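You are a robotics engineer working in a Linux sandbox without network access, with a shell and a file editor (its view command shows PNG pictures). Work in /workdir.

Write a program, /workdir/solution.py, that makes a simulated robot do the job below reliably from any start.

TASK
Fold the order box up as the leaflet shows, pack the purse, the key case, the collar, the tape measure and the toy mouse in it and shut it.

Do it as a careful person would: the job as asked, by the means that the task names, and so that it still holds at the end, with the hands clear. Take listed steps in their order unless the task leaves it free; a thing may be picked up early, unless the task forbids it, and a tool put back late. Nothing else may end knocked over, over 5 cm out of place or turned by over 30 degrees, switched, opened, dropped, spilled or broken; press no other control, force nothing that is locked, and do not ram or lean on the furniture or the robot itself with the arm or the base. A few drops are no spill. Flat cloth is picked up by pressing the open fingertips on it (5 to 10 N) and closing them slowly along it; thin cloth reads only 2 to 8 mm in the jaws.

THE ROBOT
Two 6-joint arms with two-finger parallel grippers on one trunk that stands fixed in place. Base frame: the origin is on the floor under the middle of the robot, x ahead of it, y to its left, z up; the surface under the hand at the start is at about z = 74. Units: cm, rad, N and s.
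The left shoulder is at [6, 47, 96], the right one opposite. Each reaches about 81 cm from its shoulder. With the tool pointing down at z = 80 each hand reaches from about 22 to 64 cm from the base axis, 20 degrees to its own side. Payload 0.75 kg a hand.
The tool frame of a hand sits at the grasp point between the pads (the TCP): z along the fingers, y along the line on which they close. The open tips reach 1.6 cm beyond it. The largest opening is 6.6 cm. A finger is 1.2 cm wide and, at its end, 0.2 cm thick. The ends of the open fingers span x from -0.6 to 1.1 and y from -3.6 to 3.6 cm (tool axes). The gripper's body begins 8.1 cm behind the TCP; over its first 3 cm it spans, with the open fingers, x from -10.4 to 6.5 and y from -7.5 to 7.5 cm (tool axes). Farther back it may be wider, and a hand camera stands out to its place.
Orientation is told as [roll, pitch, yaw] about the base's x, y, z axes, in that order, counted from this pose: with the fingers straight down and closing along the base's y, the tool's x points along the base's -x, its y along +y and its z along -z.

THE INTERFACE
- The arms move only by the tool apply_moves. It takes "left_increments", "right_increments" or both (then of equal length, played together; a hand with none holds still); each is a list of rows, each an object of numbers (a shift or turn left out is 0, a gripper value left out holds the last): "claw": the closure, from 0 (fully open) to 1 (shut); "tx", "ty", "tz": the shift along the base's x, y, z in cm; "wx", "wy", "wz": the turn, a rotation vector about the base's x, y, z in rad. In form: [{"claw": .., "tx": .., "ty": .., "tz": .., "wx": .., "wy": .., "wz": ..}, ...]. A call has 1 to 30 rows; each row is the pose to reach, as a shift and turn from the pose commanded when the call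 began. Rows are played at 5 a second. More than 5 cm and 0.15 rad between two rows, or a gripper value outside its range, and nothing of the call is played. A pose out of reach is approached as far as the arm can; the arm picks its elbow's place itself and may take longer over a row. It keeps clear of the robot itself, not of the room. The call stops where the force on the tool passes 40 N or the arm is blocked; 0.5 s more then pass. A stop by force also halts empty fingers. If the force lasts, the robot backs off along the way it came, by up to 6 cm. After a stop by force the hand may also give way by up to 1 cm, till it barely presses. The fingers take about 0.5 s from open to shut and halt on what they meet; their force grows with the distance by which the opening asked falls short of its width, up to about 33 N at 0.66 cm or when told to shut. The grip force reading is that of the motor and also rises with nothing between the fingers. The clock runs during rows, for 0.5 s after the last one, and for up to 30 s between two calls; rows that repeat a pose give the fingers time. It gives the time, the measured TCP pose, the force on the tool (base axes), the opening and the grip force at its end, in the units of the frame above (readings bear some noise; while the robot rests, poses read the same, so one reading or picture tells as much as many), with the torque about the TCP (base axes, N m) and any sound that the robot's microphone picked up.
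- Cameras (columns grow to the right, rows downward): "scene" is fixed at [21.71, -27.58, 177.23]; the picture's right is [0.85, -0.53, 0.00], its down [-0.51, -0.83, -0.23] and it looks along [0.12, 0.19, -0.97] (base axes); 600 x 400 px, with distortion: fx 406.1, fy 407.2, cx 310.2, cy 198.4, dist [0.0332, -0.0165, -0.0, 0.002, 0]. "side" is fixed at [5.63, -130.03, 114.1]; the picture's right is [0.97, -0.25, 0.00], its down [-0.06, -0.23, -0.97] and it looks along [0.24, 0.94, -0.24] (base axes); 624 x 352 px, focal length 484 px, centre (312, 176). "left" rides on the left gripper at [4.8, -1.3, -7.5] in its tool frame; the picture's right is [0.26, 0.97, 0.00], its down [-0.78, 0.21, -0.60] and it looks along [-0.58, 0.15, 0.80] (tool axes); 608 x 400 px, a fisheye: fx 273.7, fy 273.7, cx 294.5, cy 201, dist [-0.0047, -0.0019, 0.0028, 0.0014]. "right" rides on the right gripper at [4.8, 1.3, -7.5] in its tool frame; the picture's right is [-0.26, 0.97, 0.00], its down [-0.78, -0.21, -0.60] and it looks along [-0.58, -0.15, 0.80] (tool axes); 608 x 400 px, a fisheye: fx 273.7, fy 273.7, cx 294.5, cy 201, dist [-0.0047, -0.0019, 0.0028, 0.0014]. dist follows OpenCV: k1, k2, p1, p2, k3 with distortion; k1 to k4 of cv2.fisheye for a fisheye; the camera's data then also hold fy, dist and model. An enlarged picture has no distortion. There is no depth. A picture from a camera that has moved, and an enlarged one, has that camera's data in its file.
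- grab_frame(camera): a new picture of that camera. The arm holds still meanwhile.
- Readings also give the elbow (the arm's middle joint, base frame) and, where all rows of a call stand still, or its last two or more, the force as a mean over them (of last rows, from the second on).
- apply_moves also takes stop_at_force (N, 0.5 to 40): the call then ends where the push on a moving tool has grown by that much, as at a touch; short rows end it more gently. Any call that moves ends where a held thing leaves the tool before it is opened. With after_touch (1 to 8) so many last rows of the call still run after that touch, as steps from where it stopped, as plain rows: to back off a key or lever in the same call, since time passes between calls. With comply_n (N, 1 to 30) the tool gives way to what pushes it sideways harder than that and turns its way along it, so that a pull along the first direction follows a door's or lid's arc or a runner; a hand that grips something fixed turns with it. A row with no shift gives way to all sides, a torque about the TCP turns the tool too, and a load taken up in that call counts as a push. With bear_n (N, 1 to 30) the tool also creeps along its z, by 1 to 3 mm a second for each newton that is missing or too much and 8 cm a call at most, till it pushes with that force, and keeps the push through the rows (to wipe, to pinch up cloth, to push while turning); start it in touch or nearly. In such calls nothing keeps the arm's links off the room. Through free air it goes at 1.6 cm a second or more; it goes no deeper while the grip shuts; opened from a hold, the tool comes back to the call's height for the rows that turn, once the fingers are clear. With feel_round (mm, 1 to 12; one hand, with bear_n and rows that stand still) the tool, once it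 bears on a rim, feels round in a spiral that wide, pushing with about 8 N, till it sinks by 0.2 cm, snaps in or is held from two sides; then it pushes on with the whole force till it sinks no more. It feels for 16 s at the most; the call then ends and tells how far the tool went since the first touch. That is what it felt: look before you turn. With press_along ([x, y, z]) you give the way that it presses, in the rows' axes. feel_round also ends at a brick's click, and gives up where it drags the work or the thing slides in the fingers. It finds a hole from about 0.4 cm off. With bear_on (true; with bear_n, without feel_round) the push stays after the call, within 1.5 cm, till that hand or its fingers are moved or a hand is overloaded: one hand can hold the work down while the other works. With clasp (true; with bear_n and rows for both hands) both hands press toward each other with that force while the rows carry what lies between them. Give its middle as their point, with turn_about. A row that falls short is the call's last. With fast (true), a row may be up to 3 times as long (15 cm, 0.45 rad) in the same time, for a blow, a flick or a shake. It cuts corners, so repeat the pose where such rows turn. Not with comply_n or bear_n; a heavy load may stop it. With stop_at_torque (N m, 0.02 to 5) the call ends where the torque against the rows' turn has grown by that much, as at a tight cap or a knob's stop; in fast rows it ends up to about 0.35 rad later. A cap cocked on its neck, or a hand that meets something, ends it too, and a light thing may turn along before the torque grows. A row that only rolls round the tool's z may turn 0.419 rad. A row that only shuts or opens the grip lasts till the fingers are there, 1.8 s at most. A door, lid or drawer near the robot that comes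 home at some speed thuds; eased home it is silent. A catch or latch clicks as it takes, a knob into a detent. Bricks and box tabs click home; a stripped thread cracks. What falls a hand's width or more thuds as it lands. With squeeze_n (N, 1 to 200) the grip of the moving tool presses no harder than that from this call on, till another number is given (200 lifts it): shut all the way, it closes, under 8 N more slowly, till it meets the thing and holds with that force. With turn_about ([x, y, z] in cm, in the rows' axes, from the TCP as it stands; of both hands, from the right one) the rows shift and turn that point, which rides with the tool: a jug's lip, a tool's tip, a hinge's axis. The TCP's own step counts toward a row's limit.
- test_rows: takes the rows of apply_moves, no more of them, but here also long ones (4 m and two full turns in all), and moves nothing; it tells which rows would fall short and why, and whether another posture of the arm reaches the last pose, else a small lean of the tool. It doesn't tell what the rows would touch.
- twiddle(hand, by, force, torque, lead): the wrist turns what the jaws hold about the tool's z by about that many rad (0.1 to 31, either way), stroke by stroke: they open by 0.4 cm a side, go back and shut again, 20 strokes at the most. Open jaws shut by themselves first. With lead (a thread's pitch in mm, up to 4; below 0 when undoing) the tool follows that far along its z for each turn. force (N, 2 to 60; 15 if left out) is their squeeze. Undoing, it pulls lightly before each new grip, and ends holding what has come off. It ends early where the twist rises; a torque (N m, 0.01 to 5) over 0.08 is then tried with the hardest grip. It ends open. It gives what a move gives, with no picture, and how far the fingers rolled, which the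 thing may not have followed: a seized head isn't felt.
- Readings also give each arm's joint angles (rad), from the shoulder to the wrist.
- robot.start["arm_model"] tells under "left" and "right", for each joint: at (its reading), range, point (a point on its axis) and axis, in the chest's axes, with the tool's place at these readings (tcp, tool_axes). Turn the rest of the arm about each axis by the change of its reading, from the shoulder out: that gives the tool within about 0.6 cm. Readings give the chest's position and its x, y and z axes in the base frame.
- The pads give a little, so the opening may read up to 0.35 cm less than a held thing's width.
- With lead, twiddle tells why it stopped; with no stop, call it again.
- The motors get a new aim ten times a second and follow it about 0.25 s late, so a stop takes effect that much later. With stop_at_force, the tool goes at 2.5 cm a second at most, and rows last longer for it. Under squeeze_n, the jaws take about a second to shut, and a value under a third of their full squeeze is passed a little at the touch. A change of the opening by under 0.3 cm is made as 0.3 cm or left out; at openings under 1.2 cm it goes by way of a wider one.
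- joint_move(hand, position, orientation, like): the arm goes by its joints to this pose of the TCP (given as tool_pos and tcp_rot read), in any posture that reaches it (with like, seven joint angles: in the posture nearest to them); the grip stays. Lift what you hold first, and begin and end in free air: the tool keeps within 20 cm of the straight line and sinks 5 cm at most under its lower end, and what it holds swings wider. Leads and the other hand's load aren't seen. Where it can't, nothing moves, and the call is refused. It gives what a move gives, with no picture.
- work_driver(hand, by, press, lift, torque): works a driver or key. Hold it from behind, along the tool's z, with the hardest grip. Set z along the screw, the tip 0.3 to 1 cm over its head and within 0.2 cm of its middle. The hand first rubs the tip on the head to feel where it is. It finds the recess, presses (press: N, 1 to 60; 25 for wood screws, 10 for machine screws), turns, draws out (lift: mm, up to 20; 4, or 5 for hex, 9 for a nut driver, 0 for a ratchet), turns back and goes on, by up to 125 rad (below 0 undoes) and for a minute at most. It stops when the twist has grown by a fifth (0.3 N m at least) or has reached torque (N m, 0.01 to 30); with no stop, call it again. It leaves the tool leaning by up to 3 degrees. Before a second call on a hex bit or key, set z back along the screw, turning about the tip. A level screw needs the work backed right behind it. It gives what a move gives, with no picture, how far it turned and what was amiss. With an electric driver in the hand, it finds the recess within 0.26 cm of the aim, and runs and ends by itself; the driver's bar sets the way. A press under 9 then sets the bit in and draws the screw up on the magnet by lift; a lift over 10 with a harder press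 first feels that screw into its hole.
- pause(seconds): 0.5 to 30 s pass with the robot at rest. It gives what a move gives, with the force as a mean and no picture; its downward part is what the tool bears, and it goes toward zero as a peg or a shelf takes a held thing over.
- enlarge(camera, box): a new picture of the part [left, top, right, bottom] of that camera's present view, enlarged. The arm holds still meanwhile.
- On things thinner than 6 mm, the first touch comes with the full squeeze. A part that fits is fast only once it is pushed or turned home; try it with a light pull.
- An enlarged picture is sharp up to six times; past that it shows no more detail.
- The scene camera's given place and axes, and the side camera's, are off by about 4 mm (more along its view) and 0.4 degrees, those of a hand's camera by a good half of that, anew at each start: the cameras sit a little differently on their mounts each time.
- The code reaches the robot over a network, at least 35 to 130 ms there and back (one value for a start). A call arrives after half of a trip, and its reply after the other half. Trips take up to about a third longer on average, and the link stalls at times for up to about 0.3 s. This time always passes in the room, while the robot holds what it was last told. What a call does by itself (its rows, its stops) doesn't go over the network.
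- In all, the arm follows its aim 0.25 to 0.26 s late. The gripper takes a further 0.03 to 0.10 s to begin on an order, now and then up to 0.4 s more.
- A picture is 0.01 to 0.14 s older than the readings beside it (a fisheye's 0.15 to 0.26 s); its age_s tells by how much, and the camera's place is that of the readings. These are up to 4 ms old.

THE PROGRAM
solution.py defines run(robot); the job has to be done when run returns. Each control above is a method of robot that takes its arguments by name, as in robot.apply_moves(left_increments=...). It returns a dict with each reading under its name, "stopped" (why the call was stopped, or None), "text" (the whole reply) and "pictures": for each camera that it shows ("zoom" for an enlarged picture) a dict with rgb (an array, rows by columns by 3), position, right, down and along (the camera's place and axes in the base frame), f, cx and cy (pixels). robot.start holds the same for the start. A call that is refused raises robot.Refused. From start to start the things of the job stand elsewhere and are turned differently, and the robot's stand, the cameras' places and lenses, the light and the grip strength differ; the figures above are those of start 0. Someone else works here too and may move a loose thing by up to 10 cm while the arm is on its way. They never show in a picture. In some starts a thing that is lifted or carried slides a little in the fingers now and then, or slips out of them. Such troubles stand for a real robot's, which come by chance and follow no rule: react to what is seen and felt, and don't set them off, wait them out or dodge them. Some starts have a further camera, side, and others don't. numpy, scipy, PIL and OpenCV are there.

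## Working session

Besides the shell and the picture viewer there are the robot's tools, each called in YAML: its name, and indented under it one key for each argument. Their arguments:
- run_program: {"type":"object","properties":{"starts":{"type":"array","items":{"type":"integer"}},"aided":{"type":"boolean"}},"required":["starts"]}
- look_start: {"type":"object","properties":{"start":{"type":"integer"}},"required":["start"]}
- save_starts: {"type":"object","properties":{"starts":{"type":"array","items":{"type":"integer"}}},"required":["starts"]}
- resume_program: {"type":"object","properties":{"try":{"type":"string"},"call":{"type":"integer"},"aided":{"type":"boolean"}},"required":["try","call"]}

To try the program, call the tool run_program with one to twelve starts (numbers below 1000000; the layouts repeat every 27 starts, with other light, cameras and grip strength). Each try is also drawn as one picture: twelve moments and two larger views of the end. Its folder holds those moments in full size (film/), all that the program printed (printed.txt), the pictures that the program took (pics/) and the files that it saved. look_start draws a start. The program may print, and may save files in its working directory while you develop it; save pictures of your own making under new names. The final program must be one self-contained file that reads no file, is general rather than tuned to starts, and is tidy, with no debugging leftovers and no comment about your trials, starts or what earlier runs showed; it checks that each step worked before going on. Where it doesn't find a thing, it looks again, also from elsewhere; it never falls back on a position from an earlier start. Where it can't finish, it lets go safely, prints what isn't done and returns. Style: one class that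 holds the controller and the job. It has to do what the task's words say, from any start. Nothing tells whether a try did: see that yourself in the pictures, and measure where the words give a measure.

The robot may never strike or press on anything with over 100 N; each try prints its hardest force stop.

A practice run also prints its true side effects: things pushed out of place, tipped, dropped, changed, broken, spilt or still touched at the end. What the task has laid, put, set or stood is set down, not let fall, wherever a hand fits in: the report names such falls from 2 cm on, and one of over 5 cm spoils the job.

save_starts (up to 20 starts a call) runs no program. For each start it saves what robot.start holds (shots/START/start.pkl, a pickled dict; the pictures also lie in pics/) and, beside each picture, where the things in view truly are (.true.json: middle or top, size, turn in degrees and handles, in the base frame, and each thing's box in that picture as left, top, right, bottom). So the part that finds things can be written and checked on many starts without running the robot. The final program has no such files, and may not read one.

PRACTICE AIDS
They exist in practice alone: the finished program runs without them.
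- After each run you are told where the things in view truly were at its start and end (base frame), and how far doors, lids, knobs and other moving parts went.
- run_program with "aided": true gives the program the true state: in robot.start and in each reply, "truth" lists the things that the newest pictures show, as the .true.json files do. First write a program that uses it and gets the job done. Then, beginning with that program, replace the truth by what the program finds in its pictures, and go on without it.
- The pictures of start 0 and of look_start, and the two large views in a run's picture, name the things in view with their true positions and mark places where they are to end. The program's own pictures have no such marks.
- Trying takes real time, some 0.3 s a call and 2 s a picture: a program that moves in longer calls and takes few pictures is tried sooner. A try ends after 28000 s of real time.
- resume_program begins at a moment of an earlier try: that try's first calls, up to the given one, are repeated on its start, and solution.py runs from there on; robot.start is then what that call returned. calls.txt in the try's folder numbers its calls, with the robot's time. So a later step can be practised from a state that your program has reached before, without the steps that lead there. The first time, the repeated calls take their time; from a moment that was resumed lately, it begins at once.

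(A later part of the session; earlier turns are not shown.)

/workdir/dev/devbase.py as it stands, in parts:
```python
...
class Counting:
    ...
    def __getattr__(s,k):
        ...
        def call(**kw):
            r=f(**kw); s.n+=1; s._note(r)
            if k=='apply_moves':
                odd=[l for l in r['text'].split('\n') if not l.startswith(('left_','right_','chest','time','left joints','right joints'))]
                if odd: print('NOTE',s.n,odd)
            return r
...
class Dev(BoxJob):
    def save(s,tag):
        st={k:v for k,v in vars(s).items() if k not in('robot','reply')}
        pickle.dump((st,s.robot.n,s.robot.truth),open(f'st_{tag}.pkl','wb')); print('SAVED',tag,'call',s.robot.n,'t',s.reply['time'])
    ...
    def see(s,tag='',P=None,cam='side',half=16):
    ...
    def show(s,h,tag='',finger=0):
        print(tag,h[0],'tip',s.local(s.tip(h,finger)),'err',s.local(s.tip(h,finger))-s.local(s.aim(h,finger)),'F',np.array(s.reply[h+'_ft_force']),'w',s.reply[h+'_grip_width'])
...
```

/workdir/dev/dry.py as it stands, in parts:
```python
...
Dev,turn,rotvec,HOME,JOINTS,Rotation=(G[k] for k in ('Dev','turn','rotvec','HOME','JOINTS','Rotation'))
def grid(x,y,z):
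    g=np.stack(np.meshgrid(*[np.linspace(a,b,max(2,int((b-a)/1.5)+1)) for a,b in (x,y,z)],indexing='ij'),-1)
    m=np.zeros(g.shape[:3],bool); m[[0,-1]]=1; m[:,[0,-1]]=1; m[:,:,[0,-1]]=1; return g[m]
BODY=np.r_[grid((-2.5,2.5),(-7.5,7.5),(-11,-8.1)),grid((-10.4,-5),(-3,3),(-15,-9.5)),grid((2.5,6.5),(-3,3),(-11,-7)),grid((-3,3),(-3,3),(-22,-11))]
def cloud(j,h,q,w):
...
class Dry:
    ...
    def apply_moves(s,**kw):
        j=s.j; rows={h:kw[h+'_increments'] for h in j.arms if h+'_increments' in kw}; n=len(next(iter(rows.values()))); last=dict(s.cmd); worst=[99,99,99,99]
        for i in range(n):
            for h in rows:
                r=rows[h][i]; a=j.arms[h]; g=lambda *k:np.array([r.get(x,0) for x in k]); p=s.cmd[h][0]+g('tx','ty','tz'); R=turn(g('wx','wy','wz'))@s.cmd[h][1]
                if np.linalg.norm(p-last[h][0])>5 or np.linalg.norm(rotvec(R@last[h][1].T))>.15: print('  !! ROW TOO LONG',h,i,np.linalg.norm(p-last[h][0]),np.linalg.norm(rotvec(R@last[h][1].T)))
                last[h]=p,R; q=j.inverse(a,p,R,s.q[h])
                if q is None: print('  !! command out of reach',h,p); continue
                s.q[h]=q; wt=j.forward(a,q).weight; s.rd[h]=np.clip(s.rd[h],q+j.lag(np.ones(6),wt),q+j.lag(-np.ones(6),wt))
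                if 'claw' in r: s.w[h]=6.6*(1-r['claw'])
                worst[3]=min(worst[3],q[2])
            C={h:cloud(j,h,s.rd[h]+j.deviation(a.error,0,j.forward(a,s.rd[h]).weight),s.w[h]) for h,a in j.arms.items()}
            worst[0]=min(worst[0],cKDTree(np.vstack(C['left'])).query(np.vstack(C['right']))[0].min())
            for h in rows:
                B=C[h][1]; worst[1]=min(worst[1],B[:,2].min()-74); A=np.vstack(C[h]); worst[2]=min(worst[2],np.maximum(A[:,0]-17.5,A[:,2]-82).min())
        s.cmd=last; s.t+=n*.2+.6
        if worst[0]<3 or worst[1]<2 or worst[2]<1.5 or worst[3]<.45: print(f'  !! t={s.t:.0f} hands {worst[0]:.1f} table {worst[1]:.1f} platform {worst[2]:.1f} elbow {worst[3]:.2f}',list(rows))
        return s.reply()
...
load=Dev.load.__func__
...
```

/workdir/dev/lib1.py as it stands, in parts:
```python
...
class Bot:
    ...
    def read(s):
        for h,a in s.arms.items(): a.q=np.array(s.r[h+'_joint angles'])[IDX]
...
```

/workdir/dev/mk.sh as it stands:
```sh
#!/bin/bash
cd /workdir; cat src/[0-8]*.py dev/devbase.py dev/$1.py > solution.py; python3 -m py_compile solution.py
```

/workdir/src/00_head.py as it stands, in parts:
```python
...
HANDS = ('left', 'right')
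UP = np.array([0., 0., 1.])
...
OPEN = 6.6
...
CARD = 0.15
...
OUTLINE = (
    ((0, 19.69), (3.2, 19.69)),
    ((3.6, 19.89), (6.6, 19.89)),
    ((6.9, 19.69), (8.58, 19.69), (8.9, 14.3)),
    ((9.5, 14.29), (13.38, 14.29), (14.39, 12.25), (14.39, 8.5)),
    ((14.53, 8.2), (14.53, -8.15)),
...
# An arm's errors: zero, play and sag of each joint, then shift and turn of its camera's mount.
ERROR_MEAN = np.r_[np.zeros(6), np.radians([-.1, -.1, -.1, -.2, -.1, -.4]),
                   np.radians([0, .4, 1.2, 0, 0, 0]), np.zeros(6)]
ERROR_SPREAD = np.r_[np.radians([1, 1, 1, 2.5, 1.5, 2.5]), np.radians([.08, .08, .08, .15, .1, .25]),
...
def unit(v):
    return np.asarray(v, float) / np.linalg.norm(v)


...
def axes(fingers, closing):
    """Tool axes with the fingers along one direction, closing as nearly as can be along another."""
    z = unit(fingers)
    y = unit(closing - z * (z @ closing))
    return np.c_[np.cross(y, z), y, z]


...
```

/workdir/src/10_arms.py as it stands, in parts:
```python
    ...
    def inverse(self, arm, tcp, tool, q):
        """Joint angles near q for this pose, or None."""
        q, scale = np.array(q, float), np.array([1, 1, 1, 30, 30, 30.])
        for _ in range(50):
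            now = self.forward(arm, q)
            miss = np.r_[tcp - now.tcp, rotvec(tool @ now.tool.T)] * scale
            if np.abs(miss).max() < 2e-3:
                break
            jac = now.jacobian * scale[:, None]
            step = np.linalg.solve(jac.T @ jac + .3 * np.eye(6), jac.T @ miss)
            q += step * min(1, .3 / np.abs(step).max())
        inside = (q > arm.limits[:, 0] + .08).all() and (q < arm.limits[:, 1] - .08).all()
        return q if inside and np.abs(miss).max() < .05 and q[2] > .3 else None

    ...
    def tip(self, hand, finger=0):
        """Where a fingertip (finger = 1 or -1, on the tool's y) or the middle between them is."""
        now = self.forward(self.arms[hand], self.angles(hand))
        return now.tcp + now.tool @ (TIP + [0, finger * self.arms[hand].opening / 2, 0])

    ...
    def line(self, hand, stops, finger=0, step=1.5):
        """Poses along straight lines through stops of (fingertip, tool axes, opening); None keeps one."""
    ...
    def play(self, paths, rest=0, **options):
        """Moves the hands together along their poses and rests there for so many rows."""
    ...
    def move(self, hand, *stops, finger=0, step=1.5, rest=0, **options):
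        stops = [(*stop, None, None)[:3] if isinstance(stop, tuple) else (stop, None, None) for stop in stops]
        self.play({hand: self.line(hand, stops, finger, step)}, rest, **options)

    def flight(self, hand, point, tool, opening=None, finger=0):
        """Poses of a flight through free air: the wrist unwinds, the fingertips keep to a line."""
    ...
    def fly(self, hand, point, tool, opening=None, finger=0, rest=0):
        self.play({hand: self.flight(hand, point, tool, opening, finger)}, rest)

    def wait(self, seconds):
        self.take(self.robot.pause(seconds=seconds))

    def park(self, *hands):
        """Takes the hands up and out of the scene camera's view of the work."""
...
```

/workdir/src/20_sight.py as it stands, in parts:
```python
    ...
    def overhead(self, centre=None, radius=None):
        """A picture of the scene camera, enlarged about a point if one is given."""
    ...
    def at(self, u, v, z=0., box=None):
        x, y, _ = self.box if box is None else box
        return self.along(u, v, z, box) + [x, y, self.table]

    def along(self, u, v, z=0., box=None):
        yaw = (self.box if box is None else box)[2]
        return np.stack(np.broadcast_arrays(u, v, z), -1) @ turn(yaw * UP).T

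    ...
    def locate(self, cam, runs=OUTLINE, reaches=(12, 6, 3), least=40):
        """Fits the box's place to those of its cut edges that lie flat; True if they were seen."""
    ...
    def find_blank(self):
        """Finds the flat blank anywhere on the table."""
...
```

run_program:
  starts: [4]
  aided: true

```text
start 4: the program ran to its end; ended at 62 s after 32 calls; force stops 0; side effects: none; picture: runs/021_start4/film.png
truly, at the start (base frame, cm): order box middle [42.6, -7.2, 74.1], turned 177.0 degrees; purse middle [69.6, 16.9, 74.9], turned -94.0 degrees; order box inside top [42.6, -7.3, 74.2], turned 177.0 degrees; key case middle [57.1, 29.5, 74.9], turned 137.0 degrees; collar middle [30.9, 17.4, 74.8], turned 144.0 degrees; tape measure middle [48.4, 18.5, 74.8], turned -140.0 degrees; toy mouse middle [58.8, 14.4, 74.9], turned -17.0 degrees; brass paw type middle [33.8, 30.0, 75.1], turned -90.0 degrees; brass e type middle [41.8, 30.0, 75.1], turned -90.0 degrees; brass h type middle [33.8, 35.5, 75.1], turned -90.0 degrees; brass s type middle [49.8, 30.0, 75.1], turned -90.0 degrees; order box right side middle [30.8, -6.6, 74.1], turned to 0.0 degrees (shut 90.0, open 0.0); thumb nut middle [33.8, 44.0, 74.8], turned -90.0 degrees; order box right front ear middle [31.4, 4.5, 74.1], turned to -0.0 degrees (shut 90.0, open 0.0); order box front wall middle [43.2, 4.0, 74.1], turned to -0.0 degrees (shut 90.0, open 0.0); order box wall top middle [43.3, 6.9, 74.1], turned to -0.0 degrees (shut 90.0, open 0.0)
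truly, at the end (base frame, cm): order box middle [42.6, -7.2, 74.1], turned 177.0 degrees; purse middle [69.6, 16.9, 74.9], turned -94.0 degrees; order box inside top [42.6, -7.3, 74.2], turned 177.0 degrees; key case middle [57.1, 29.5, 74.9], turned 137.0 degrees; collar middle [30.9, 17.4, 74.8], turned 144.0 degrees; tape measure middle [48.4, 18.5, 74.8], turned -140.0 degrees; toy mouse middle [58.8, 14.4, 74.9], turned -17.0 degrees; oil bottle middle [27.3, -63.3, 77.9], turned -90.0 degrees; thumb nut middle [33.8, 44.0, 74.8], turned -90.0 degrees; end stop middle [33.8, 53.2, 74.7], turned -90.0 degrees; brass h type middle [33.8, 35.5, 75.1], turned -90.0 degrees; brass paw type middle [33.8, 30.0, 75.1], turned -90.0 degrees; dubbin tin middle [27.3, -70.5, 75.4], turned -90.0 degrees; order box lid flap middle [41.0, -39.5, 74.1], turned to 0.0 degrees (shut 90.0, open 0.0); type holder middle [47.8, 49.5, 76.0], turned -90.0 degrees; brass e type middle [41.8, 30.0, 75.1], turned -90.0 degrees
truly, parts that move: order box right side turns from 90 (shut) to 0 (open) degrees: 0 at the start, 0 to 0 on the way, 0 at the end; order box right front ear turns from 90 (shut) to 0 (open) degrees: -0 at the start, -0 to -0 on the way, -0 at the end; order box front wall turns from 90 (shut) to 0 (open) degrees: -0 at the start, -0 to -0 on the way, -0 at the end; order box wall top turns from 90 (shut) to 0 (open) degrees: -0 at the start, -0 to -0 on the way, -0 at the end; order box lid flap turns from 90 (shut) to 0 (open) degrees: 0 at the start, 0 to 0 on the way, 0 at the end; order box inner wall turns from 90 (shut) to 0 (open) degrees: -0 at the start, -0 to -0 on the way, -0 at the end; order box left front ear turns from 90 (shut) to 0 (open) degrees: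 -0 at the start, -0 to -0 on the way, -0 at the end; order box left side turns from 90 (shut) to 0 (open) degrees: 0 at the start, 0 to 0 on the way, 0 at the end
blank [43.7  -7.03 -0.05] -3.061641323354917
box [43.   -7.04 -0.05] -2.8907657264001694 table 73.96405783666442 scene [-0.18  0.13  0.01] [-0.09  0.23  0.11] 14 misfit [0.4  0.79 0.65 0.73 0.6  0.46 0.55 0.46 0.49 0.87 0.69 0.68 0.6  0.71]
left [[-0.45 -0.15 -0.25  0.29  0.1  -3.19]
 [-0.   -0.04 -0.05 -0.01 -0.05  0.03]
 [ 0.    0.22  0.62 -0.17  0.01  0.  ]] [-0.15  0.06 -0.09]
right [[-0.49 -0.01 -0.24  1.24 -0.62  1.54]
 [ 0.05  0.02 -0.02  0.01  0.   -0.03]
 [-0.    0.06  0.33  0.12  0.   -0.  ]] [-0.18  0.15 -0.02]
SAVED a call 32 t 62.2
```

```bash
cd /workdir; cat > dev/x2.py <<'EOF'
def grasp(j,n,t,tilt,lean,skew,block=1):
    """outer finger toward n, hand leaning toward t"""
    r=np.radians; n=j.along(*n); t=j.along(*t)
    m=n*np.cos(r(skew))+t*np.sin(r(skew)); s=t*np.cos(r(skew))-n*np.sin(r(skew))
    y=m*np.cos(r(tilt))-UP*np.sin(r(tilt)); up=UP*np.cos(r(tilt))+m*np.sin(r(tilt))
    T=axes(-(up*np.cos(r(lean))+s*np.sin(r(lean))),y)
    if -T[:,0]@t*block>0: return T,1
    return T*[-1,-1,1],-1
def run(robot):
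    j=Dev.load(robot,'021_start4','a'); at=j.at
    T,_=grasp(j,(1,0),(0,1),0,25,0)
    j.fly('left',at(2,3,10),T,0); j.move('left',at(2,3,1),step=3); j.move('left',at(2,3,-1.2),step=.5); j.show('left','hold')
    j.see('held',cam='scene',half=30,P=at(0,-7))
    if not getattr(j,'dry',0): b=j.box.copy(); print(j.locate(j.overhead(at(0,-7),30)),j.box-b)
    j.save('h')
    first=True
    for (tilt,lean,skew,w,press,push,step) in [(4,12,8,6.6,.8,.6,.5),(4,12,8,6.6,.4,.3,.5),(4,0,0,6.6,.8,.6,.5),(0,0,0,0,.8,.6,.5),(0,12,8,0,.8,.6,.5),(4,12,8,6.6,.8,1.2,.5),(15,12,8,6.6,.8,.6,.5),(4,12,8,6.6,.8,.6,.1),(4,20,15,6.6,.8,.6,.5)]:
        T,f=grasp(j,(-1,0),(0,-1),tilt,lean,skew); e=-14.53-(0.2 if w==0 else 0)
        if first: j.fly('right',at(e-1,1,8),T,w,f); first=False
        j.move('right',(at(e-1,1,1.5),T,w),finger=f,step=2)
        j.move('right',at(e-1,1,-press),at(e+push,1,-press),finger=f,step=.5); j.show('right','  in',f)
        j.move('right',at(e+push,1,.75),finger=f,step=step); j.show('right','  up',f)
        j.see(str((tilt,lean,skew,w,press,push,step)),at(-13,1,1),half=6)
        j.move('right',at(e-1,1,.75),finger=f,step=1)
EOF
dev/mk.sh x2; python3 dev/dry.py
```

```text
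NOTE 33 ['']
NOTE 34 ['']
NOTE 35 ['']
see held t=8
NOTE 36 ['']
  !! t=14 hands 2.3 table 10.1 platform 5.2 elbow 1.68 ['right']
NOTE 37 ['']
  !! t=16 hands 1.6 table 7.8 platform 5.0 elbow 1.65 ['right']
NOTE 38 ['']
  !! t=18 hands 1.4 table 7.8 platform 6.6 elbow 1.65 ['right']
NOTE 39 ['']
see (4, 12, 8, 6.6, 0.8, 0.6, 0.5) t=18
  !! t=19 hands 1.4 table 9.3 platform 5.2 elbow 1.67 ['right']
NOTE 40 ['']
  !! t=20 hands 2.3 table 10.1 platform 5.2 elbow 1.71 ['right']
NOTE 41 ['']
  !! t=22 hands 1.7 table 8.2 platform 5.0 elbow 1.66 ['right']
NOTE 42 ['']
  !! t=24 hands 1.5 table 8.2 platform 6.3 elbow 1.66 ['right']
NOTE 43 ['']
see (4, 12, 8, 6.6, 0.4, 0.3, 0.5) t=24
  !! t=25 hands 1.5 table 9.3 platform 5.2 elbow 1.68 ['right']
NOTE 44 ['']
  !! t=26 hands 1.9 table 9.3 platform 5.1 elbow 1.52 ['right']
NOTE 45 ['']
  !! t=29 hands 1.1 table 7.8 platform 4.9 elbow 1.48 ['right']
NOTE 46 ['']
  !! t=30 hands 1.1 table 7.8 platform 6.4 elbow 1.48 ['right']
NOTE 47 ['']
see (4, 0, 0, 6.6, 0.8, 0.6, 0.5) t=30
  !! t=32 hands 1.1 table 9.3 platform 5.0 elbow 1.50 ['right']
NOTE 48 ['']
NOTE 49 ['']
  !! t=35 hands 2.1 table 7.8 platform 2.2 elbow 1.53 ['right']
NOTE 50 ['']
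  !! t=37 hands 2.1 table 7.8 platform 3.8 elbow 1.53 ['right']
NOTE 51 ['']
see (0, 0, 0, 0, 0.8, 0.6, 0.5) t=37
  !! t=38 hands 2.9 table 9.3 platform 2.4 elbow 1.55 ['right']
NOTE 52 ['']
NOTE 53 ['']
NOTE 54 ['']
NOTE 55 ['']
see (0, 12, 8, 0, 0.8, 0.6, 0.5) t=44
NOTE 56 ['']
  !! t=46 hands 2.3 table 9.4 platform 2.5 elbow 1.69 ['right']
NOTE 57 ['']
  !! t=48 hands 1.6 table 7.8 platform 5.0 elbow 1.64 ['right']
NOTE 58 ['']
  !! t=50 hands 1.5 table 7.8 platform 7.2 elbow 1.64 ['right']
NOTE 59 ['']
see (4, 12, 8, 6.6, 0.8, 1.2, 0.5) t=50
  !! t=51 hands 1.5 table 9.3 platform 5.2 elbow 1.65 ['right']
NOTE 60 ['']
  !! t=53 hands 2.7 table 9.0 platform 3.4 elbow 1.75 ['right']
NOTE 61 ['']
  !! t=55 hands 2.5 table 6.7 platform 2.8 elbow 1.77 ['right']
NOTE 62 ['']
  !! t=57 hands 2.3 table 6.7 platform 4.3 elbow 1.77 ['right']
NOTE 63 ['']
see (15, 12, 8, 6.6, 0.8, 0.6, 0.5) t=57
  !! t=58 hands 2.5 table 8.2 platform 3.3 elbow 1.79 ['right']
NOTE 64 ['']
  !! t=59 hands 2.3 table 8.2 platform 3.3 elbow 1.69 ['right']
NOTE 65 ['']
  !! t=62 hands 1.6 table 7.8 platform 5.0 elbow 1.65 ['right']
NOTE 66 ['']
  !! t=66 hands 1.4 table 7.8 platform 6.6 elbow 1.65 ['right']
NOTE 67 ['']
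see (4, 12, 8, 6.6, 0.8, 0.6, 0.1) t=66
  !! t=67 hands 1.4 table 9.3 platform 5.2 elbow 1.67 ['right']
NOTE 68 ['']
  !! t=68 hands 2.4 table 8.2 platform 5.2 elbow 1.74 ['right']
NOTE 69 ['']
  !! t=71 hands 1.8 table 6.0 platform 5.5 elbow 1.71 ['right']
NOTE 70 ['']
  !! t=72 hands 1.5 table 6.0 platform 7.1 elbow 1.71 ['right']
NOTE 71 ['']
see (4, 20, 15, 6.6, 0.8, 0.6, 0.5) t=72
  !! t=73 hands 1.9 table 7.5 platform 5.6 elbow 1.76 ['right']
NOTE 72 ['']
dry end t= 73.4
```

```bash
cd /workdir; sed -i "s/if not l.startswith(('left_'/if l and not l.startswith(('left_'/" dev/devbase.py; sed -i 's/at(2,3,/at(5,3,/g' dev/x2.py; dev/mk.sh x2; python3 dev/dry.py | grep -v ^see | head
```

```text
Traceback (most recent call last):
  File "/workdir/dev/dry.py", line 58, in <module>
    r=Dry(); G['run'](r); print('dry end t=',r.t)
             ~~~~~~~~^^^
  File "/workdir/solution.py", line 562, in run
    j.fly('left',at(5,3,10),T,0); j.move('left',at(5,3,1),step=3); j.move('left',at(5,3,-1.2),step=.5); j.show('left','hold')
    ~~~~~^^^^^^^^^^^^^^^^^^^^^^^
  File "/workdir/solution.py", line 288, in fly
    self.play({hand: self.flight(hand, point, tool, opening, finger)}, rest)
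                     ~~~~~~~~~~~^^^^^^^^^^^^^^^^^^^^^^^^^^^^^^^^^^^^
  File "/workdir/solution.py", line 275, in flight
    raise Trouble(f'the {hand} hand does not reach {tcp.round(1)}')
<run_path>.Trouble: the left hand does not reach [48.2 -3.4 85.3]
```

resume_program:
  try: "021_start4"
  call: 32
  aided: true

```text
start 4: the program crashed; ended at 62 s after 0 calls; force stops 0; side effects: none; picture: runs/022_start4/film.png
truly, at the start (base frame, cm): order box middle [42.6, -7.2, 74.1], turned 177.0 degrees; purse middle [69.6, 16.9, 74.9], turned -94.0 degrees; order box inside top [42.6, -7.3, 74.2], turned 177.0 degrees; key case middle [57.1, 29.5, 74.9], turned 137.0 degrees; collar middle [30.9, 17.4, 74.8], turned 144.0 degrees; tape measure middle [48.4, 18.5, 74.8], turned -140.0 degrees; toy mouse middle [58.8, 14.4, 74.9], turned -17.0 degrees; brass paw type middle [33.8, 30.0, 75.1], turned -90.0 degrees; brass e type middle [41.8, 30.0, 75.1], turned -90.0 degrees; brass h type middle [33.8, 35.5, 75.1], turned -90.0 degrees; brass s type middle [49.8, 30.0, 75.1], turned -90.0 degrees; order box right side middle [30.8, -6.6, 74.1], turned to 0.0 degrees (shut 90.0, open 0.0); thumb nut middle [33.8, 44.0, 74.8], turned -90.0 degrees; order box right front ear middle [31.4, 4.5, 74.1], turned to -0.0 degrees (shut 90.0, open 0.0); order box front wall middle [43.2, 4.0, 74.1], turned to -0.0 degrees (shut 90.0, open 0.0); order box wall top middle [43.3, 6.9, 74.1], turned to -0.0 degrees (shut 90.0, open 0.0)
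truly, at the end (base frame, cm): order box middle [42.6, -7.2, 74.1], turned 177.0 degrees; purse middle [69.6, 16.9, 74.9], turned -94.0 degrees; order box inside top [42.6, -7.3, 74.2], turned 177.0 degrees; key case middle [57.1, 29.5, 74.9], turned 137.0 degrees; collar middle [30.9, 17.4, 74.8], turned 144.0 degrees; tape measure middle [48.4, 18.5, 74.8], turned -140.0 degrees; toy mouse middle [58.8, 14.4, 74.9], turned -17.0 degrees; oil bottle middle [27.3, -63.3, 77.9], turned -90.0 degrees; thumb nut middle [33.8, 44.0, 74.8], turned -90.0 degrees; end stop middle [33.8, 53.2, 74.7], turned -90.0 degrees; brass h type middle [33.8, 35.5, 75.1], turned -90.0 degrees; brass paw type middle [33.8, 30.0, 75.1], turned -90.0 degrees; dubbin tin middle [27.3, -70.5, 75.4], turned -90.0 degrees; order box lid flap middle [41.0, -39.5, 74.1], turned to 0.0 degrees (shut 90.0, open 0.0); type holder middle [47.8, 49.5, 76.0], turned -90.0 degrees; brass e type middle [41.8, 30.0, 75.1], turned -90.0 degrees
truly, parts that move: order box right side turns from 90 (shut) to 0 (open) degrees: 0 at the start, 0 to 0 on the way, 0 at the end; order box right front ear turns from 90 (shut) to 0 (open) degrees: -0 at the start, -0 to -0 on the way, -0 at the end; order box front wall turns from 90 (shut) to 0 (open) degrees: -0 at the start, -0 to -0 on the way, -0 at the end; order box wall top turns from 90 (shut) to 0 (open) degrees: -0 at the start, -0 to -0 on the way, -0 at the end; order box lid flap turns from 90 (shut) to 0 (open) degrees: 0 at the start, 0 to 0 on the way, 0 at the end; order box inner wall turns from 90 (shut) to 0 (open) degrees: -0 at the start, -0 to -0 on the way, -0 at the end; order box left front ear turns from 90 (shut) to 0 (open) degrees: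 -0 at the start, -0 to -0 on the way, -0 at the end; order box left side turns from 90 (shut) to 0 (open) degrees: 0 at the start, 0 to 0 on the way, 0 at the end
Traceback (most recent call last):
  File "solution.py", line 562, in run
    j.fly('left',at(5,3,10),T,0); j.move('left',at(5,3,1),step=3); j.move('left',at(5,3,-1.2),step=.5); j.show('left','hold')
    ~~~~~^^^^^^^^^^^^^^^^^^^^^^^
  File "solution.py", line 288, in fly
    self.play({hand: self.flight(hand, point, tool, opening, finger)}, rest)
                     ~~~~~~~~~~~^^^^^^^^^^^^^^^^^^^^^^^^^^^^^^^^^^^^
  File "solution.py", line 275, in flight
    raise Trouble(f'the {hand} hand does not reach {tcp.round(1)}')
<run_path>.Trouble: the left hand does not reach [48.2 -3.4 85.3]
```

```bash
cd /workdir; sed -i 's/at(5,3,10)/at(4,4,8)/; s/at(5,3,/at(4,4,/g; s/(0,1),0,25,0)/(0,1),0,30,0,-1)/' dev/x2.py; dev/mk.sh x2; python3 dev/dry.py 2>&1| grep -v ^see | tail -8
```

```text
    self.play({hand: self.line(hand, stops, finger, step)}, rest, **options)
    ~~~~~~~~~^^^^^^^^^^^^^^^^^^^^^^^^^^^^^^^^^^^^^^^^^^^^^^^^^^^^^^^^^^^^^^^
  File "/workdir/solution.py", line 247, in play
    plans = {hand: self.commands(hand, poses) for hand, poses in paths.items()}
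                   ~~~~~~~~~~~~~^^^^^^^^^^^^^
  File "/workdir/solution.py", line 234, in commands
    raise Trouble(f'the {hand} hand does not reach {tcp.round(1)}')
<run_path>.Trouble: the left hand does not reach [47.2 -2.7 74.3]
```

```bash
cd /workdir; python3 - <<'EOF'
s=open('src/10_arms.py').read()
s=s.replace("""        inside = (q > arm.limits[:, 0] + .08).all() and (q < arm.limits[:, 1] - .08).all()
""","""        inside = (q > arm.limits[:, 0] + .03).all() and (q < arm.limits[:, 1] - .03).all()
""")
open('src/10_arms.py','w').write(s)
s=open('src/00_head.py').read()
s=s.replace("""np.r_[np.zeros(6), np.radians([-.1, -.1, -.1, -.2, -.1, -.4]),
                   np.radians([0, .4, 1.2, 0, 0, 0]), np.zeros(6)]""","""np.r_[np.zeros(12), np.radians([0, .2, .5, 0, 0, 0]), np.zeros(6)]""")
open('src/00_head.py','w').write(s)
s=open('dev/dry.py').read()
s=s.replace("grid((2.5,6.5),(-3,3),(-11,-7))","grid((2.5,6.5),(-3,3),(-11,-8.1))").replace("worst[3]<.45","worst[3]<.5")
open('dev/dry.py','w').write(s)
EOF
cat > src/30_fold.py <<'EOF'
    # ---------------------------------------------------------------- folding

    def stance(self, side, toward, tilt=0., lean=0., skew=0., bulge=1):
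        """Tool axes for a pair of fingers, and which of them stands on the given side (box axes).

        tilt lowers that finger, lean lays the hand over toward the second direction, skew turns it
        about the upright; the hand's bulge points that way too (1) or the other way (-1).
        """
        tilt, lean, skew = np.radians([tilt, lean, skew])
        side, toward = self.along(*side), self.along(*toward)
        out, over = side * np.cos(skew) + toward * np.sin(skew), toward * np.cos(skew) - side * np.sin(skew)
        back = (UP * np.cos(tilt) + out * np.sin(tilt)) * np.cos(lean) + over * np.sin(lean)
        tool = axes(-back, out * np.cos(tilt) - UP * np.sin(tilt))
        return (tool, 1) if tool[:, 0] @ toward * bulge < 0 else (tool * [-1, -1, 1], -1)

    def leaning(self, hand, point, lean):
        """Tool axes of a hand that leans toward its shoulder, its bulge on the upper side."""
        home = unit((self.arms[hand].point[1] - point) * [1, 1, 0])
        tool = axes(-UP * np.cos(np.radians(lean)) - home * np.sin(np.radians(lean)), np.cross(UP, home))
        return tool if tool[:, 0] @ home > 0 else tool * [-1, -1, 1]

    def shift_blank(self, place):
        """Slides the flat blank to a place, a fingertip of each hand pressing on it."""
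        spots = {'left': (0, 11), 'right': (0, -20)}
        tools = {hand: self.leaning(hand, self.at(*spots[hand]), 25 if hand == 'left' else 10) for hand in HANDS}
        self.play({hand: self.flight(hand, self.at(*spots[hand], 7), tools[hand], 0) for hand in HANDS})
        for height, step in ((1, 2.5), (-.9, .5)):
            self.play({hand: self.line(hand, [(self.at(*spots[hand], height), None, None)], step=step) for hand in HANDS})
        count = int(max(np.linalg.norm(self.at(u, v, 0, place) - self.at(u, v)) for u, v in spots.values()) / .8) + 1
        between = [self.box + (place - self.box) * share for share in np.arange(1, count + 1) / count]
        self.play({hand: [pose for box in between
                          for pose in self.line(hand, [(self.at(*spots[hand], -.9, box), None, None)], step=99)]
                   for hand in HANDS})
        self.box = np.array(place, float)
        self.play({hand: self.line(hand, [(self.at(*spots[hand], height), None, None) for height in (1, 8)], step=1.5)
                   for hand in HANDS})

EOF
cat > dev/x2.py <<'EOF'
def run(robot):
    j=Dev.load(robot,'021_start4','a'); at=j.at; dry=getattr(j,'dry',0)
    for k in range(2):
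        j.shift_blank(np.array([39.5,-11,np.radians(5)])); j.park(*HANDS)
        if not dry: j.find_blank(); print(j.locate(j.overhead(at(0,-7),30)),j.box,np.degrees(j.box[2]))
        j.see('shifted',cam='scene')
        if np.abs((j.box-[39.5,-11,np.radians(5)])*[1,1,30]).max()<1: break
    j.save('s')
    T,_=j.stance((1,0),(0,1),0,30,0,-1)
    j.fly('left',at(3,4,8),T,0); j.move('left',at(3,4,1),step=3); j.move('left',at(3,4,-1.2),step=.5); j.show('left','hold')
    if not dry: b=j.box.copy(); print(j.locate(j.overhead(at(0,-7),30)),j.box-b)
    j.save('h')
    first=True
    for (tilt,lean,skew,w,press,push,step) in [(4,12,8,6.6,.8,.6,.5),(4,12,8,6.6,.4,.3,.5),(4,0,0,6.6,.8,.6,.5),(0,12,8,0,.8,.6,.5),(4,12,8,6.6,.8,1.2,.5),(12,12,8,6.6,.8,.6,.5),(4,12,8,6.6,.8,.6,.1),(4,20,15,6.6,.8,.6,.5)]:
        T,f=j.stance((-1,0),(0,-1),tilt,lean,skew); e=-14.53-(0.2 if w==0 else 0)
        if first: j.fly('right',at(e-1,0,8),T,w,f); first=False
        j.move('right',(at(e-.8,0,1.5),T,w),finger=f,step=2)
        j.move('right',at(e-.8,0,-press),at(e+push,0,-press),finger=f,step=.5); j.show('right','  in',f)
        j.move('right',at(e+push,0,.75),finger=f,step=step); j.show('right','  up',f)
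        j.see(str((tilt,lean,skew,w,press,push,step)),at(-13,0,1),half=6)
        j.move('right',at(e-.8,0,.75),finger=f,step=1)
EOF
dev/mk.sh x2; python3 dev/dry.py 2>&1| grep -v ^see | tail -12
```

```text
  !! t=52 hands 5.7 table 7.8 platform 0.3 elbow 2.03 ['right']
  !! t=54 hands 5.7 table 7.8 platform 0.9 elbow 2.03 ['right']
  !! t=65 hands 4.6 table 7.0 platform 0.7 elbow 2.06 ['right']
  !! t=67 hands 4.6 table 8.6 platform 1.2 elbow 2.08 ['right']
  !! t=69 hands 4.6 table 8.6 platform 1.2 elbow 2.01 ['right']
dry end t= 82.20000000000003
```

```bash
cd /workdir; python3 - <<'EOF'
s=open('dev/x2.py').read()
s=s[:s.index("    first=True")]+"""    first=True
    for (tilt,lean,skew,w,press,push,step) in [(4,12,8,6.6,.8,.6,.5),(4,12,8,6.6,.4,.3,.5),(4,0,0,6.6,.8,.6,.5),(0,0,0,0,.8,.6,.5),(0,12,8,0,.8,.6,.5),(4,12,8,6.6,.8,1.2,.5),(15,12,8,6.6,.8,.6,.5),(4,12,8,6.6,.8,.6,.1),(4,20,15,6.6,.8,.6,.5)]:
        T,f=j.stance((0,-1),(1,0),tilt,lean,skew); e=-34.7-(0.2 if w==0 else 0)
        if first: j.fly('right',at(2,e-1,8),T,w,f); first=False
        j.move('right',(at(2,e-.8,1.5),T,w),finger=f,step=2)
        j.move('right',at(2,e-.8,-press),at(2,e+push,-press),finger=f,step=.5); j.show('right','  in',f)
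        j.move('right',at(2,e+push,.65),finger=f,step=step); j.show('right','  up',f)
        j.see(str((tilt,lean,skew,w,press,push,step)),at(2,e,1),half=5)
        j.move('right',at(2,e-.8,.65),finger=f,step=1)
"""
open('dev/x2.py','w').write(s)
EOF
dev/mk.sh x2; python3 dev/dry.py 2>&1| grep -v ^see | tail -12
```

```text
dry end t= 85.20000000000003
```

resume_program:
  try: "021_start4"
  call: 32
  aided: true

```text
start 4: the program ran to its end; ended at 148 s after 60 calls; force stops 0; side effects: order box is still touched; picture: runs/023_start4/film.png
truly, at the start (base frame, cm): order box middle [42.6, -7.2, 74.1], turned 177.0 degrees; purse middle [69.6, 16.9, 74.9], turned -94.0 degrees; order box inside top [42.6, -7.3, 74.2], turned 177.0 degrees; key case middle [57.1, 29.5, 74.9], turned 137.0 degrees; collar middle [30.9, 17.4, 74.8], turned 144.0 degrees; tape measure middle [48.4, 18.5, 74.8], turned -140.0 degrees; toy mouse middle [58.8, 14.4, 74.9], turned -17.0 degrees; brass paw type middle [33.8, 30.0, 75.1], turned -90.0 degrees; brass e type middle [41.8, 30.0, 75.1], turned -90.0 degrees; brass h type middle [33.8, 35.5, 75.1], turned -90.0 degrees; brass s type middle [49.8, 30.0, 75.1], turned -90.0 degrees; order box right side middle [30.8, -6.6, 74.1], turned to 0.0 degrees (shut 90.0, open 0.0); thumb nut middle [33.8, 44.0, 74.8], turned -90.0 degrees; order box right front ear middle [31.4, 4.5, 74.1], turned to -0.0 degrees (shut 90.0, open 0.0); order box front wall middle [43.2, 4.0, 74.1], turned to -0.0 degrees (shut 90.0, open 0.0); order box wall top middle [43.3, 6.9, 74.1], turned to -0.0 degrees (shut 90.0, open 0.0)
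truly, at the end (base frame, cm): order box middle [40.2, -11.0, 74.1], turned -177.0 degrees; purse middle [69.6, 16.9, 74.9], turned -94.0 degrees; order box inside top [40.2, -11.2, 74.2], turned -177.0 degrees; key case middle [57.1, 29.5, 74.9], turned 137.0 degrees; collar middle [30.9, 17.4, 74.8], turned 144.0 degrees; tape measure middle [48.4, 18.5, 74.8], turned -140.0 degrees; toy mouse middle [58.8, 14.4, 74.9], turned -17.0 degrees; order box lid flap middle [41.7, -43.4, 74.1], turned to 0.9 degrees (shut 90.0, open 0.0); order box front wall middle [39.6, 0.1, 74.1], turned to 0.0 degrees (shut 90.0, open 0.0); order box left side middle [52.0, -10.5, 74.1], turned to 0.1 degrees (shut 90.0, open 0.0); order box wall top middle [39.5, 3.1, 74.1], turned to 0.8 degrees (shut 90.0, open 0.0); order box lid middle [41.2, -33.0, 74.1], turned to -0.0 degrees (shut 90.0, open 0.0); order box left front ear middle [51.4, 0.6, 74.1], turned to 0.1 degrees (shut 90.0, open 0.0); order box left lid wing middle [52.1, -32.9, 74.1], turned to 0.3 degrees (shut 90.0, open 0.0); order box inner wall middle [39.4, 5.9, 74.1], turned to 0.0 degrees (shut 90.0, open 0.0); order box right side middle [28.4, -11.6, 74.1], turned to 0.1 degrees (shut 90.0, open 0.0)
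truly, parts that move: order box right side turns from 90 (shut) to 0 (open) degrees: 0 at the start, 0 to 0.2 on the way, 0.1 at the end; order box right front ear turns from 90 (shut) to 0 (open) degrees: -0 at the start, -0 to 0.1 on the way, 0.1 at the end; order box front wall turns from 90 (shut) to 0 (open) degrees: -0 at the start, -0 to -0 on the way, 0 at the end; order box wall top turns from 90 (shut) to 0 (open) degrees: -0 at the start, -0 to 0.9 on the way, 0.8 at the end; order box lid flap turns from 90 (shut) to 0 (open) degrees: 0 at the start, 0 to 2.6 on the way, 0.9 at the end; order box lid turns from 90 (shut) to 0 (open) degrees: 0 at the start, 0 to 1.3 on the way, -0 at the end; order box inner wall turns from 90 (shut) to 0 (open) degrees: -0 at the start, -0 to -0 on the way, 0 at the end; order box back wall turns from 90 (shut) to 0 (open) degrees: -0 at the start, -0.1 to -0 on the way, 0 at the end
74.1] 4 0 {'wall top': 1}
SAVED s call 42 t 80.1
hold l tip [3.29 3.32 0.58] err [ 0.29 -0.68  1.78] F [-10.3  14.4  15.5] w 0.0
True [ 0.33 -0.59 -0.  ]
SAVED h call 46 t 88.0
  in r tip [  2.07 -35.41   0.17] err [ 0.07 -1.31  0.97] F [-19.9 -12.7  23.3] w 6.59
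  up r tip [  2.18 -34.99   0.52] err [ 0.18 -0.89 -0.13] F [ 2.8 -9.  -7. ] w 6.59
(4, 12, 8, 6.6, 0.8, 0.6, 0.5) [40.0, -11.1, 74.1] 4 0 {'wall top': 1, 'lid': 1}
  in r tip [  2.19 -35.35   0.12] err [ 0.19 -0.95  0.52] F [-13.4  -9.9  13.8] w 6.59
  up r tip [  1.98 -35.11   0.48] err [-0.02 -0.71 -0.17] F [ 9.9 -4.9 -7.4] w 6.59
(4, 12, 8, 6.6, 0.4, 0.3, 0.5) [40.0, -11.1, 74.1] 3 0 {'wall top': 1, 'lid': 1}
  in r tip [  2.   -35.46   0.06] err [ 0.   -1.36  0.86] F [-23.7 -14.4  25.4] w 6.59
  up r tip [  2.27 -34.97   0.57] err [ 0.27 -0.87 -0.08] F [ 2.5 -7.5 -7.8] w 6.59
(4, 0, 0, 6.6, 0.8, 0.6, 0.5) [40.1, -11.1, 74.1] 3 0 {'wall top': 1, 'lid': 1}
  in r tip [  1.87 -35.78   0.  ] err [-0.13 -1.48  0.8 ] F [ -9.5 -13.5  29.1] w 0.0
  up r tip [  2.26 -35.19   0.61] err [ 0.26 -0.89 -0.04] F [ 2.5 -7.2 -7.6] w 0.0
(0, 0, 0, 0, 0.8, 0.6, 0.5) [40.1, -11.1, 74.1] 3 0 {'wall top': 1, 'lid flap': 1, 'lid': 1}
  in r tip [  2.48 -35.71   0.15] err [ 0.48 -1.41  0.95] F [-10.9 -12.   22.1] w 0.0
  up r tip [  2.17 -35.27   0.53] err [ 0.17 -0.97 -0.12] F [10.  -7.3 -7.7] w 0.0
(0, 12, 8, 0, 0.8, 0.6, 0.5) [40.1, -11.1, 74.1] 3 0 {'wall top': 1, 'lid flap': 3}
  in r tip [  1.82 -35.29   0.15] err [-0.18 -1.79  0.95] F [-24.8 -16.2  26.6] w 6.59
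  up r tip [  2.06 -35.08   0.52] err [ 0.06 -1.58 -0.13] F [  0.4 -11.3  -7.6] w 6.59
(4, 12, 8, 6.6, 0.8, 1.2, 0.5) [40.2, -11.1, 74.1] 3 0 {'wall top': 1, 'lid flap': 1, 'lid': 1}
  in r tip [  2.11 -35.48   0.21] err [ 0.11 -1.38  1.01] F [  4.9 -11.6  10.1] w 6.59
  up r tip [  1.84 -35.08   0.45] err [-0.16 -0.98 -0.2 ] F [ 4.8 -7.2 -7.9] w 6.59
(15, 12, 8, 6.6, 0.8, 0.6, 0.5) [40.1, -11.0, 74.1] 3 0 {'wall top': 1, 'lid flap': 1}
  in r tip [  2.01 -35.48   0.15] err [ 0.01 -1.38  0.95] F [-18.3 -12.2  24.7] w 6.59
  up r tip [  1.99 -35.03   0.45] err [-0.01 -0.93 -0.2 ] F [10.  -8.  -7.4] w 6.59
(4, 12, 8, 6.6, 0.8, 0.6, 0.1) [40.2, -11.0, 74.1] 3 0 {'wall top': 1, 'lid flap': 1, 'lid': 1}
  in r tip [  2.   -35.48   0.22] err [-0.   -1.38  1.02] F [-18.3 -11.8  22. ] w 6.59
  up r tip [  2.07 -35.14   0.49] err [ 0.07 -1.04 -0.16] F [ 9.2 -6.7 -7.8] w 6.59
(4, 20, 15, 6.6, 0.8, 0.6, 0.5) [40.2, -11.0, 74.1] 3 0 {'wall top': 1, 'lid flap': 1}
```

```bash
cd /workdir; head -5 runs/023_start4/printed.txt; python3 dev/mont.py 023 3 0.8 -9:
```

```text
True [ 40.   -10.19   0.07] 3.9518661696889845
shifted [39.6, -10.4, 74.1] 4 0 {'wall top': 1}
SAVED s call 42 t 80.1
hold l tip [3.29 3.32 0.58] err [ 0.29 -0.68  1.78] F [-10.3  14.4  15.5] w 0.0
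True [ 0.33 -0.59 -0.  ]
/workdir/runs/023_start4 9
```

View /workdir/dev/v.png

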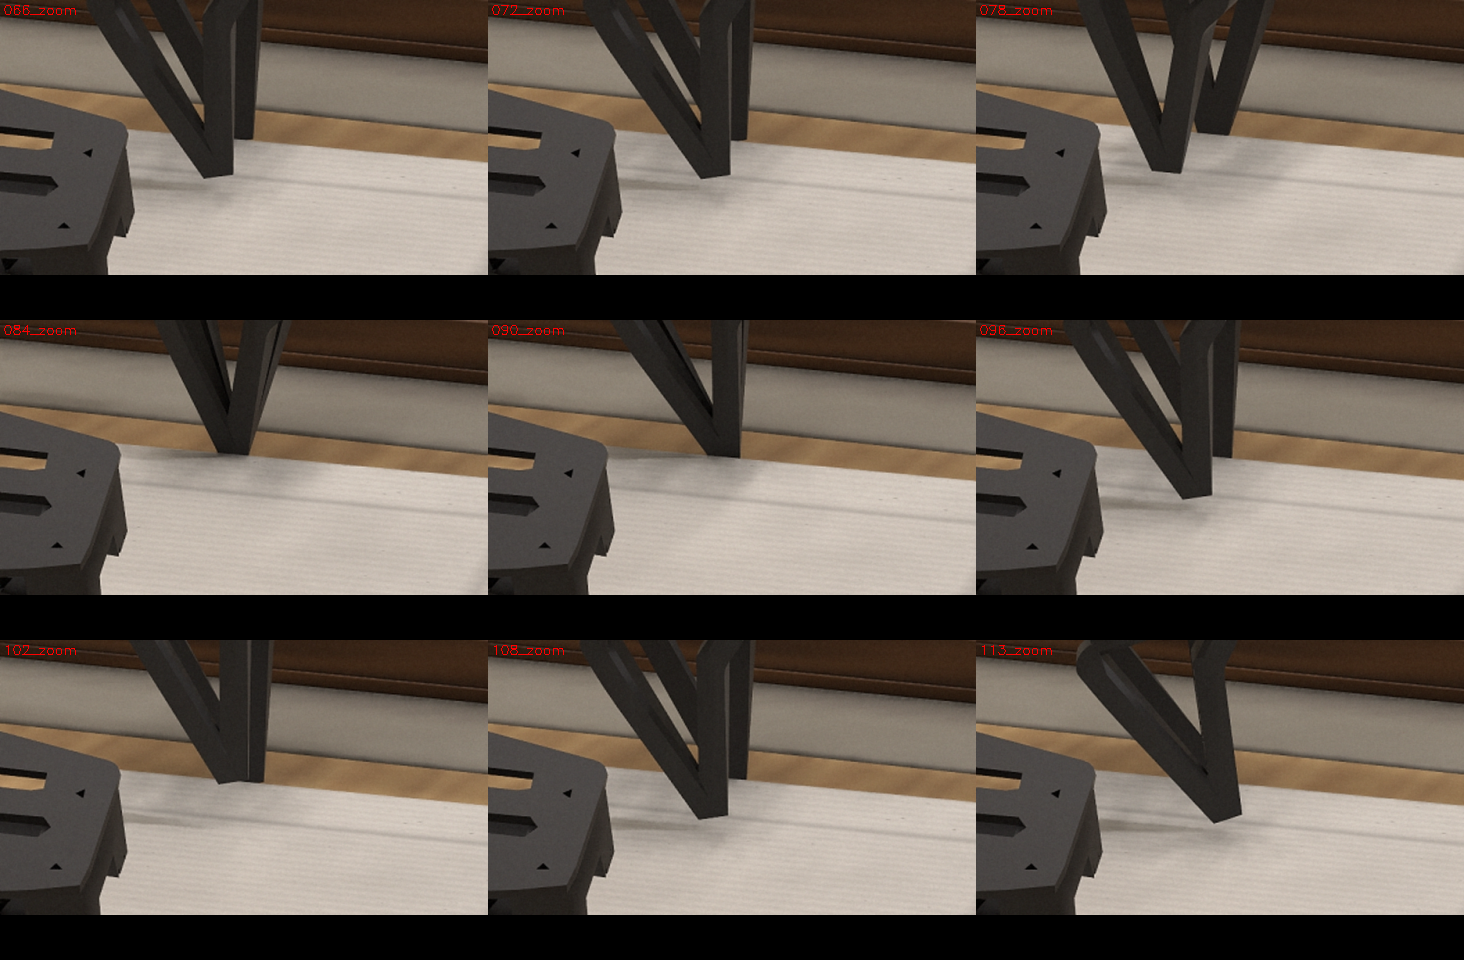

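```bash
cd /workdir; cat >> src/30_fold.py <<'EOF'
    def hold(self, hand, u, v, lean=28., bulge=-1, force=1.):
        """Presses the base panel on the table with shut fingers, leaning toward the hand's own side."""
        tool, _ = self.stance((1, 0), (0, 1 if hand == 'left' else -1), lean=lean, bulge=bulge)
        touch = CARD + .6 * np.sin(np.radians(lean))
        self.fly(hand, self.at(u, v, 9), tool, 0)
        self.move(hand, self.at(u, v, touch + .8), step=3)
        self.move(hand, self.at(u, v, touch - force), step=.6)

    def fold_over(self, hand, hinge, side, toward, width, slide=0., push=.9, angle=150, dwell=4., lean=12.):
        """Catches a flat panel by its cut edge, lifts it and lays it over, so that it stays standing."""
        tool, finger = self.stance(side, toward, tilt=4, lean=lean, skew=8)
        hinge, side, toward = self.at(*hinge, CARD / 2), self.along(*side), self.along(*toward)
        low = .6 * np.sin(np.radians(lean)) * UP

        def polar(radius, degrees, shift=0.):
            return hinge + low + shift * toward + radius * (side * np.cos(np.radians(degrees)) + UP * np.sin(np.radians(degrees)))

        self.fly(hand, polar(width + .8, 0) + 8 * UP, tool, OPEN, finger)
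        self.move(hand, polar(width + .8, 0) + UP, finger=finger, step=3)
        self.move(hand, polar(width + .8, 0) - .5 * UP, polar(width - push, 0) - .5 * UP, finger=finger, step=.5)
        self.show(hand, '  in', finger)
        self.move(hand, *(polar(width - push, degrees) for degrees in (0, 10, 20, 30, 40)), finger=finger, step=.5)
        print('  radius', np.linalg.norm(np.cross(self.tip(hand, finger) - hinge - low, toward)).round(2), 'of', width)
        self.see('  lifted', hinge, half=9)
        reach = width - 1.4
        self.move(hand, polar(width - push, 55), polar(reach, 80, slide / 2), polar(reach, 105, slide),
                  polar(reach, 130, slide), polar(reach, angle, slide), finger=finger, step=1)
        self.see('  over', hinge, half=9)
        self.wait(dwell)
        self.move(hand, polar(reach, 120, slide), polar(width + 1.5, 100, slide), polar(width + 3, 90, slide), finger=finger, step=1.5)
        self.see('  free', hinge, half=9)

EOF
cat > dev/x2.py <<'EOF'
def run(robot):
    j=Dev.load(robot,'023_start4','s'); at=j.at; dry=getattr(j,'dry',0)
    def refit(runs=OUTLINE):
        if not dry: b=j.box.copy(); print('refit',j.locate(j.overhead(at(0,-7),30),runs),(j.box-b)*[1,1,57])
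    j.hold('left',0,0,32); j.show('left','hold'); refit()
    print('flap'); j.fold_over('right',(0,-30.1),(0,-1),(-1,0),4.6,angle=160); refit()
    print('near wing'); j.fold_over('right',(-8.8,-21),(-1,0),(0,-1),4.65,push=.6,angle=160); refit()
    print('far wing'); j.fold_over('right',(8.8,-21),(1,0),(0,-1),4.65,push=.6,angle=160); refit()
    j.move('left',at(0,0,3),at(0,5,7)); j.hold('left',0,5,28,1); refit()
    print('near'); j.fold_over('right',(-9.1,-2),(-1,0),(0,-1),5.43,slide=3); refit()
    print('far'); j.fold_over('right',(9.1,-2),(1,0),(0,-1),5.43,slide=3,lean=20); refit()
    j.save('w')
EOF
dev/mk.sh x2; python3 dev/dry.py 2>&1| grep -v -e ^see -e radius | tail -22
```

```text
flap
  !! command out of reach right [ 41.73 -42.23  83.8 ]
Traceback (most recent call last):
  File "/workdir/dev/dry.py", line 58, in <module>
    r=Dry(); G['run'](r); print('dry end t=',r.t)
             ~~~~~~~~^^^
  File "/workdir/solution.py", line 624, in run
    print('flap'); j.fold_over('right',(0,-30.1),(0,-1),(-1,0),4.6,angle=160); refit()
                   ~~~~~~~~~~~^^^^^^^^^^^^^^^^^^^^^^^^^^^^^^^^^^^^^^^^^^^^^^^
  File "/workdir/solution.py", line 561, in fold_over
    self.move(hand, polar(width + .8, 0) + UP, finger=finger, step=3)
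    ~~~~~~~~~^^^^^^^^^^^^^^^^^^^^^^^^^^^^^^^^^^^^^^^^^^^^^^^^^^^^^^^^
  File "/workdir/solution.py", line 265, in move
    self.play({hand: self.line(hand, stops, finger, step)}, rest, **options)
    ~~~~~~~~~^^^^^^^^^^^^^^^^^^^^^^^^^^^^^^^^^^^^^^^^^^^^^^^^^^^^^^^^^^^^^^^
  File "/workdir/solution.py", line 246, in play
    plans = {hand: self.commands(hand, poses) for hand, poses in paths.items()}
                   ~~~~~~~~~~~~~^^^^^^^^^^^^^
  File "/workdir/solution.py", line 233, in commands
    raise Trouble(f'the {hand} hand does not reach {tcp.round(1)}')
<run_path>.Trouble: the right hand does not reach [ 42.1 -42.4  76.9]
```

```bash
cd /workdir; sed -i "s/(0,-30.1),(0,-1),(-1,0)/(0,-30.1),(0,-1),(1,0)/" dev/x2.py; dev/mk.sh x2; python3 dev/dry.py 2>&1| grep -v -e ^see -e radius | tail -22
```

```text
flap
near wing
far wing
near
far
dry end t= 107.20000000000003
```

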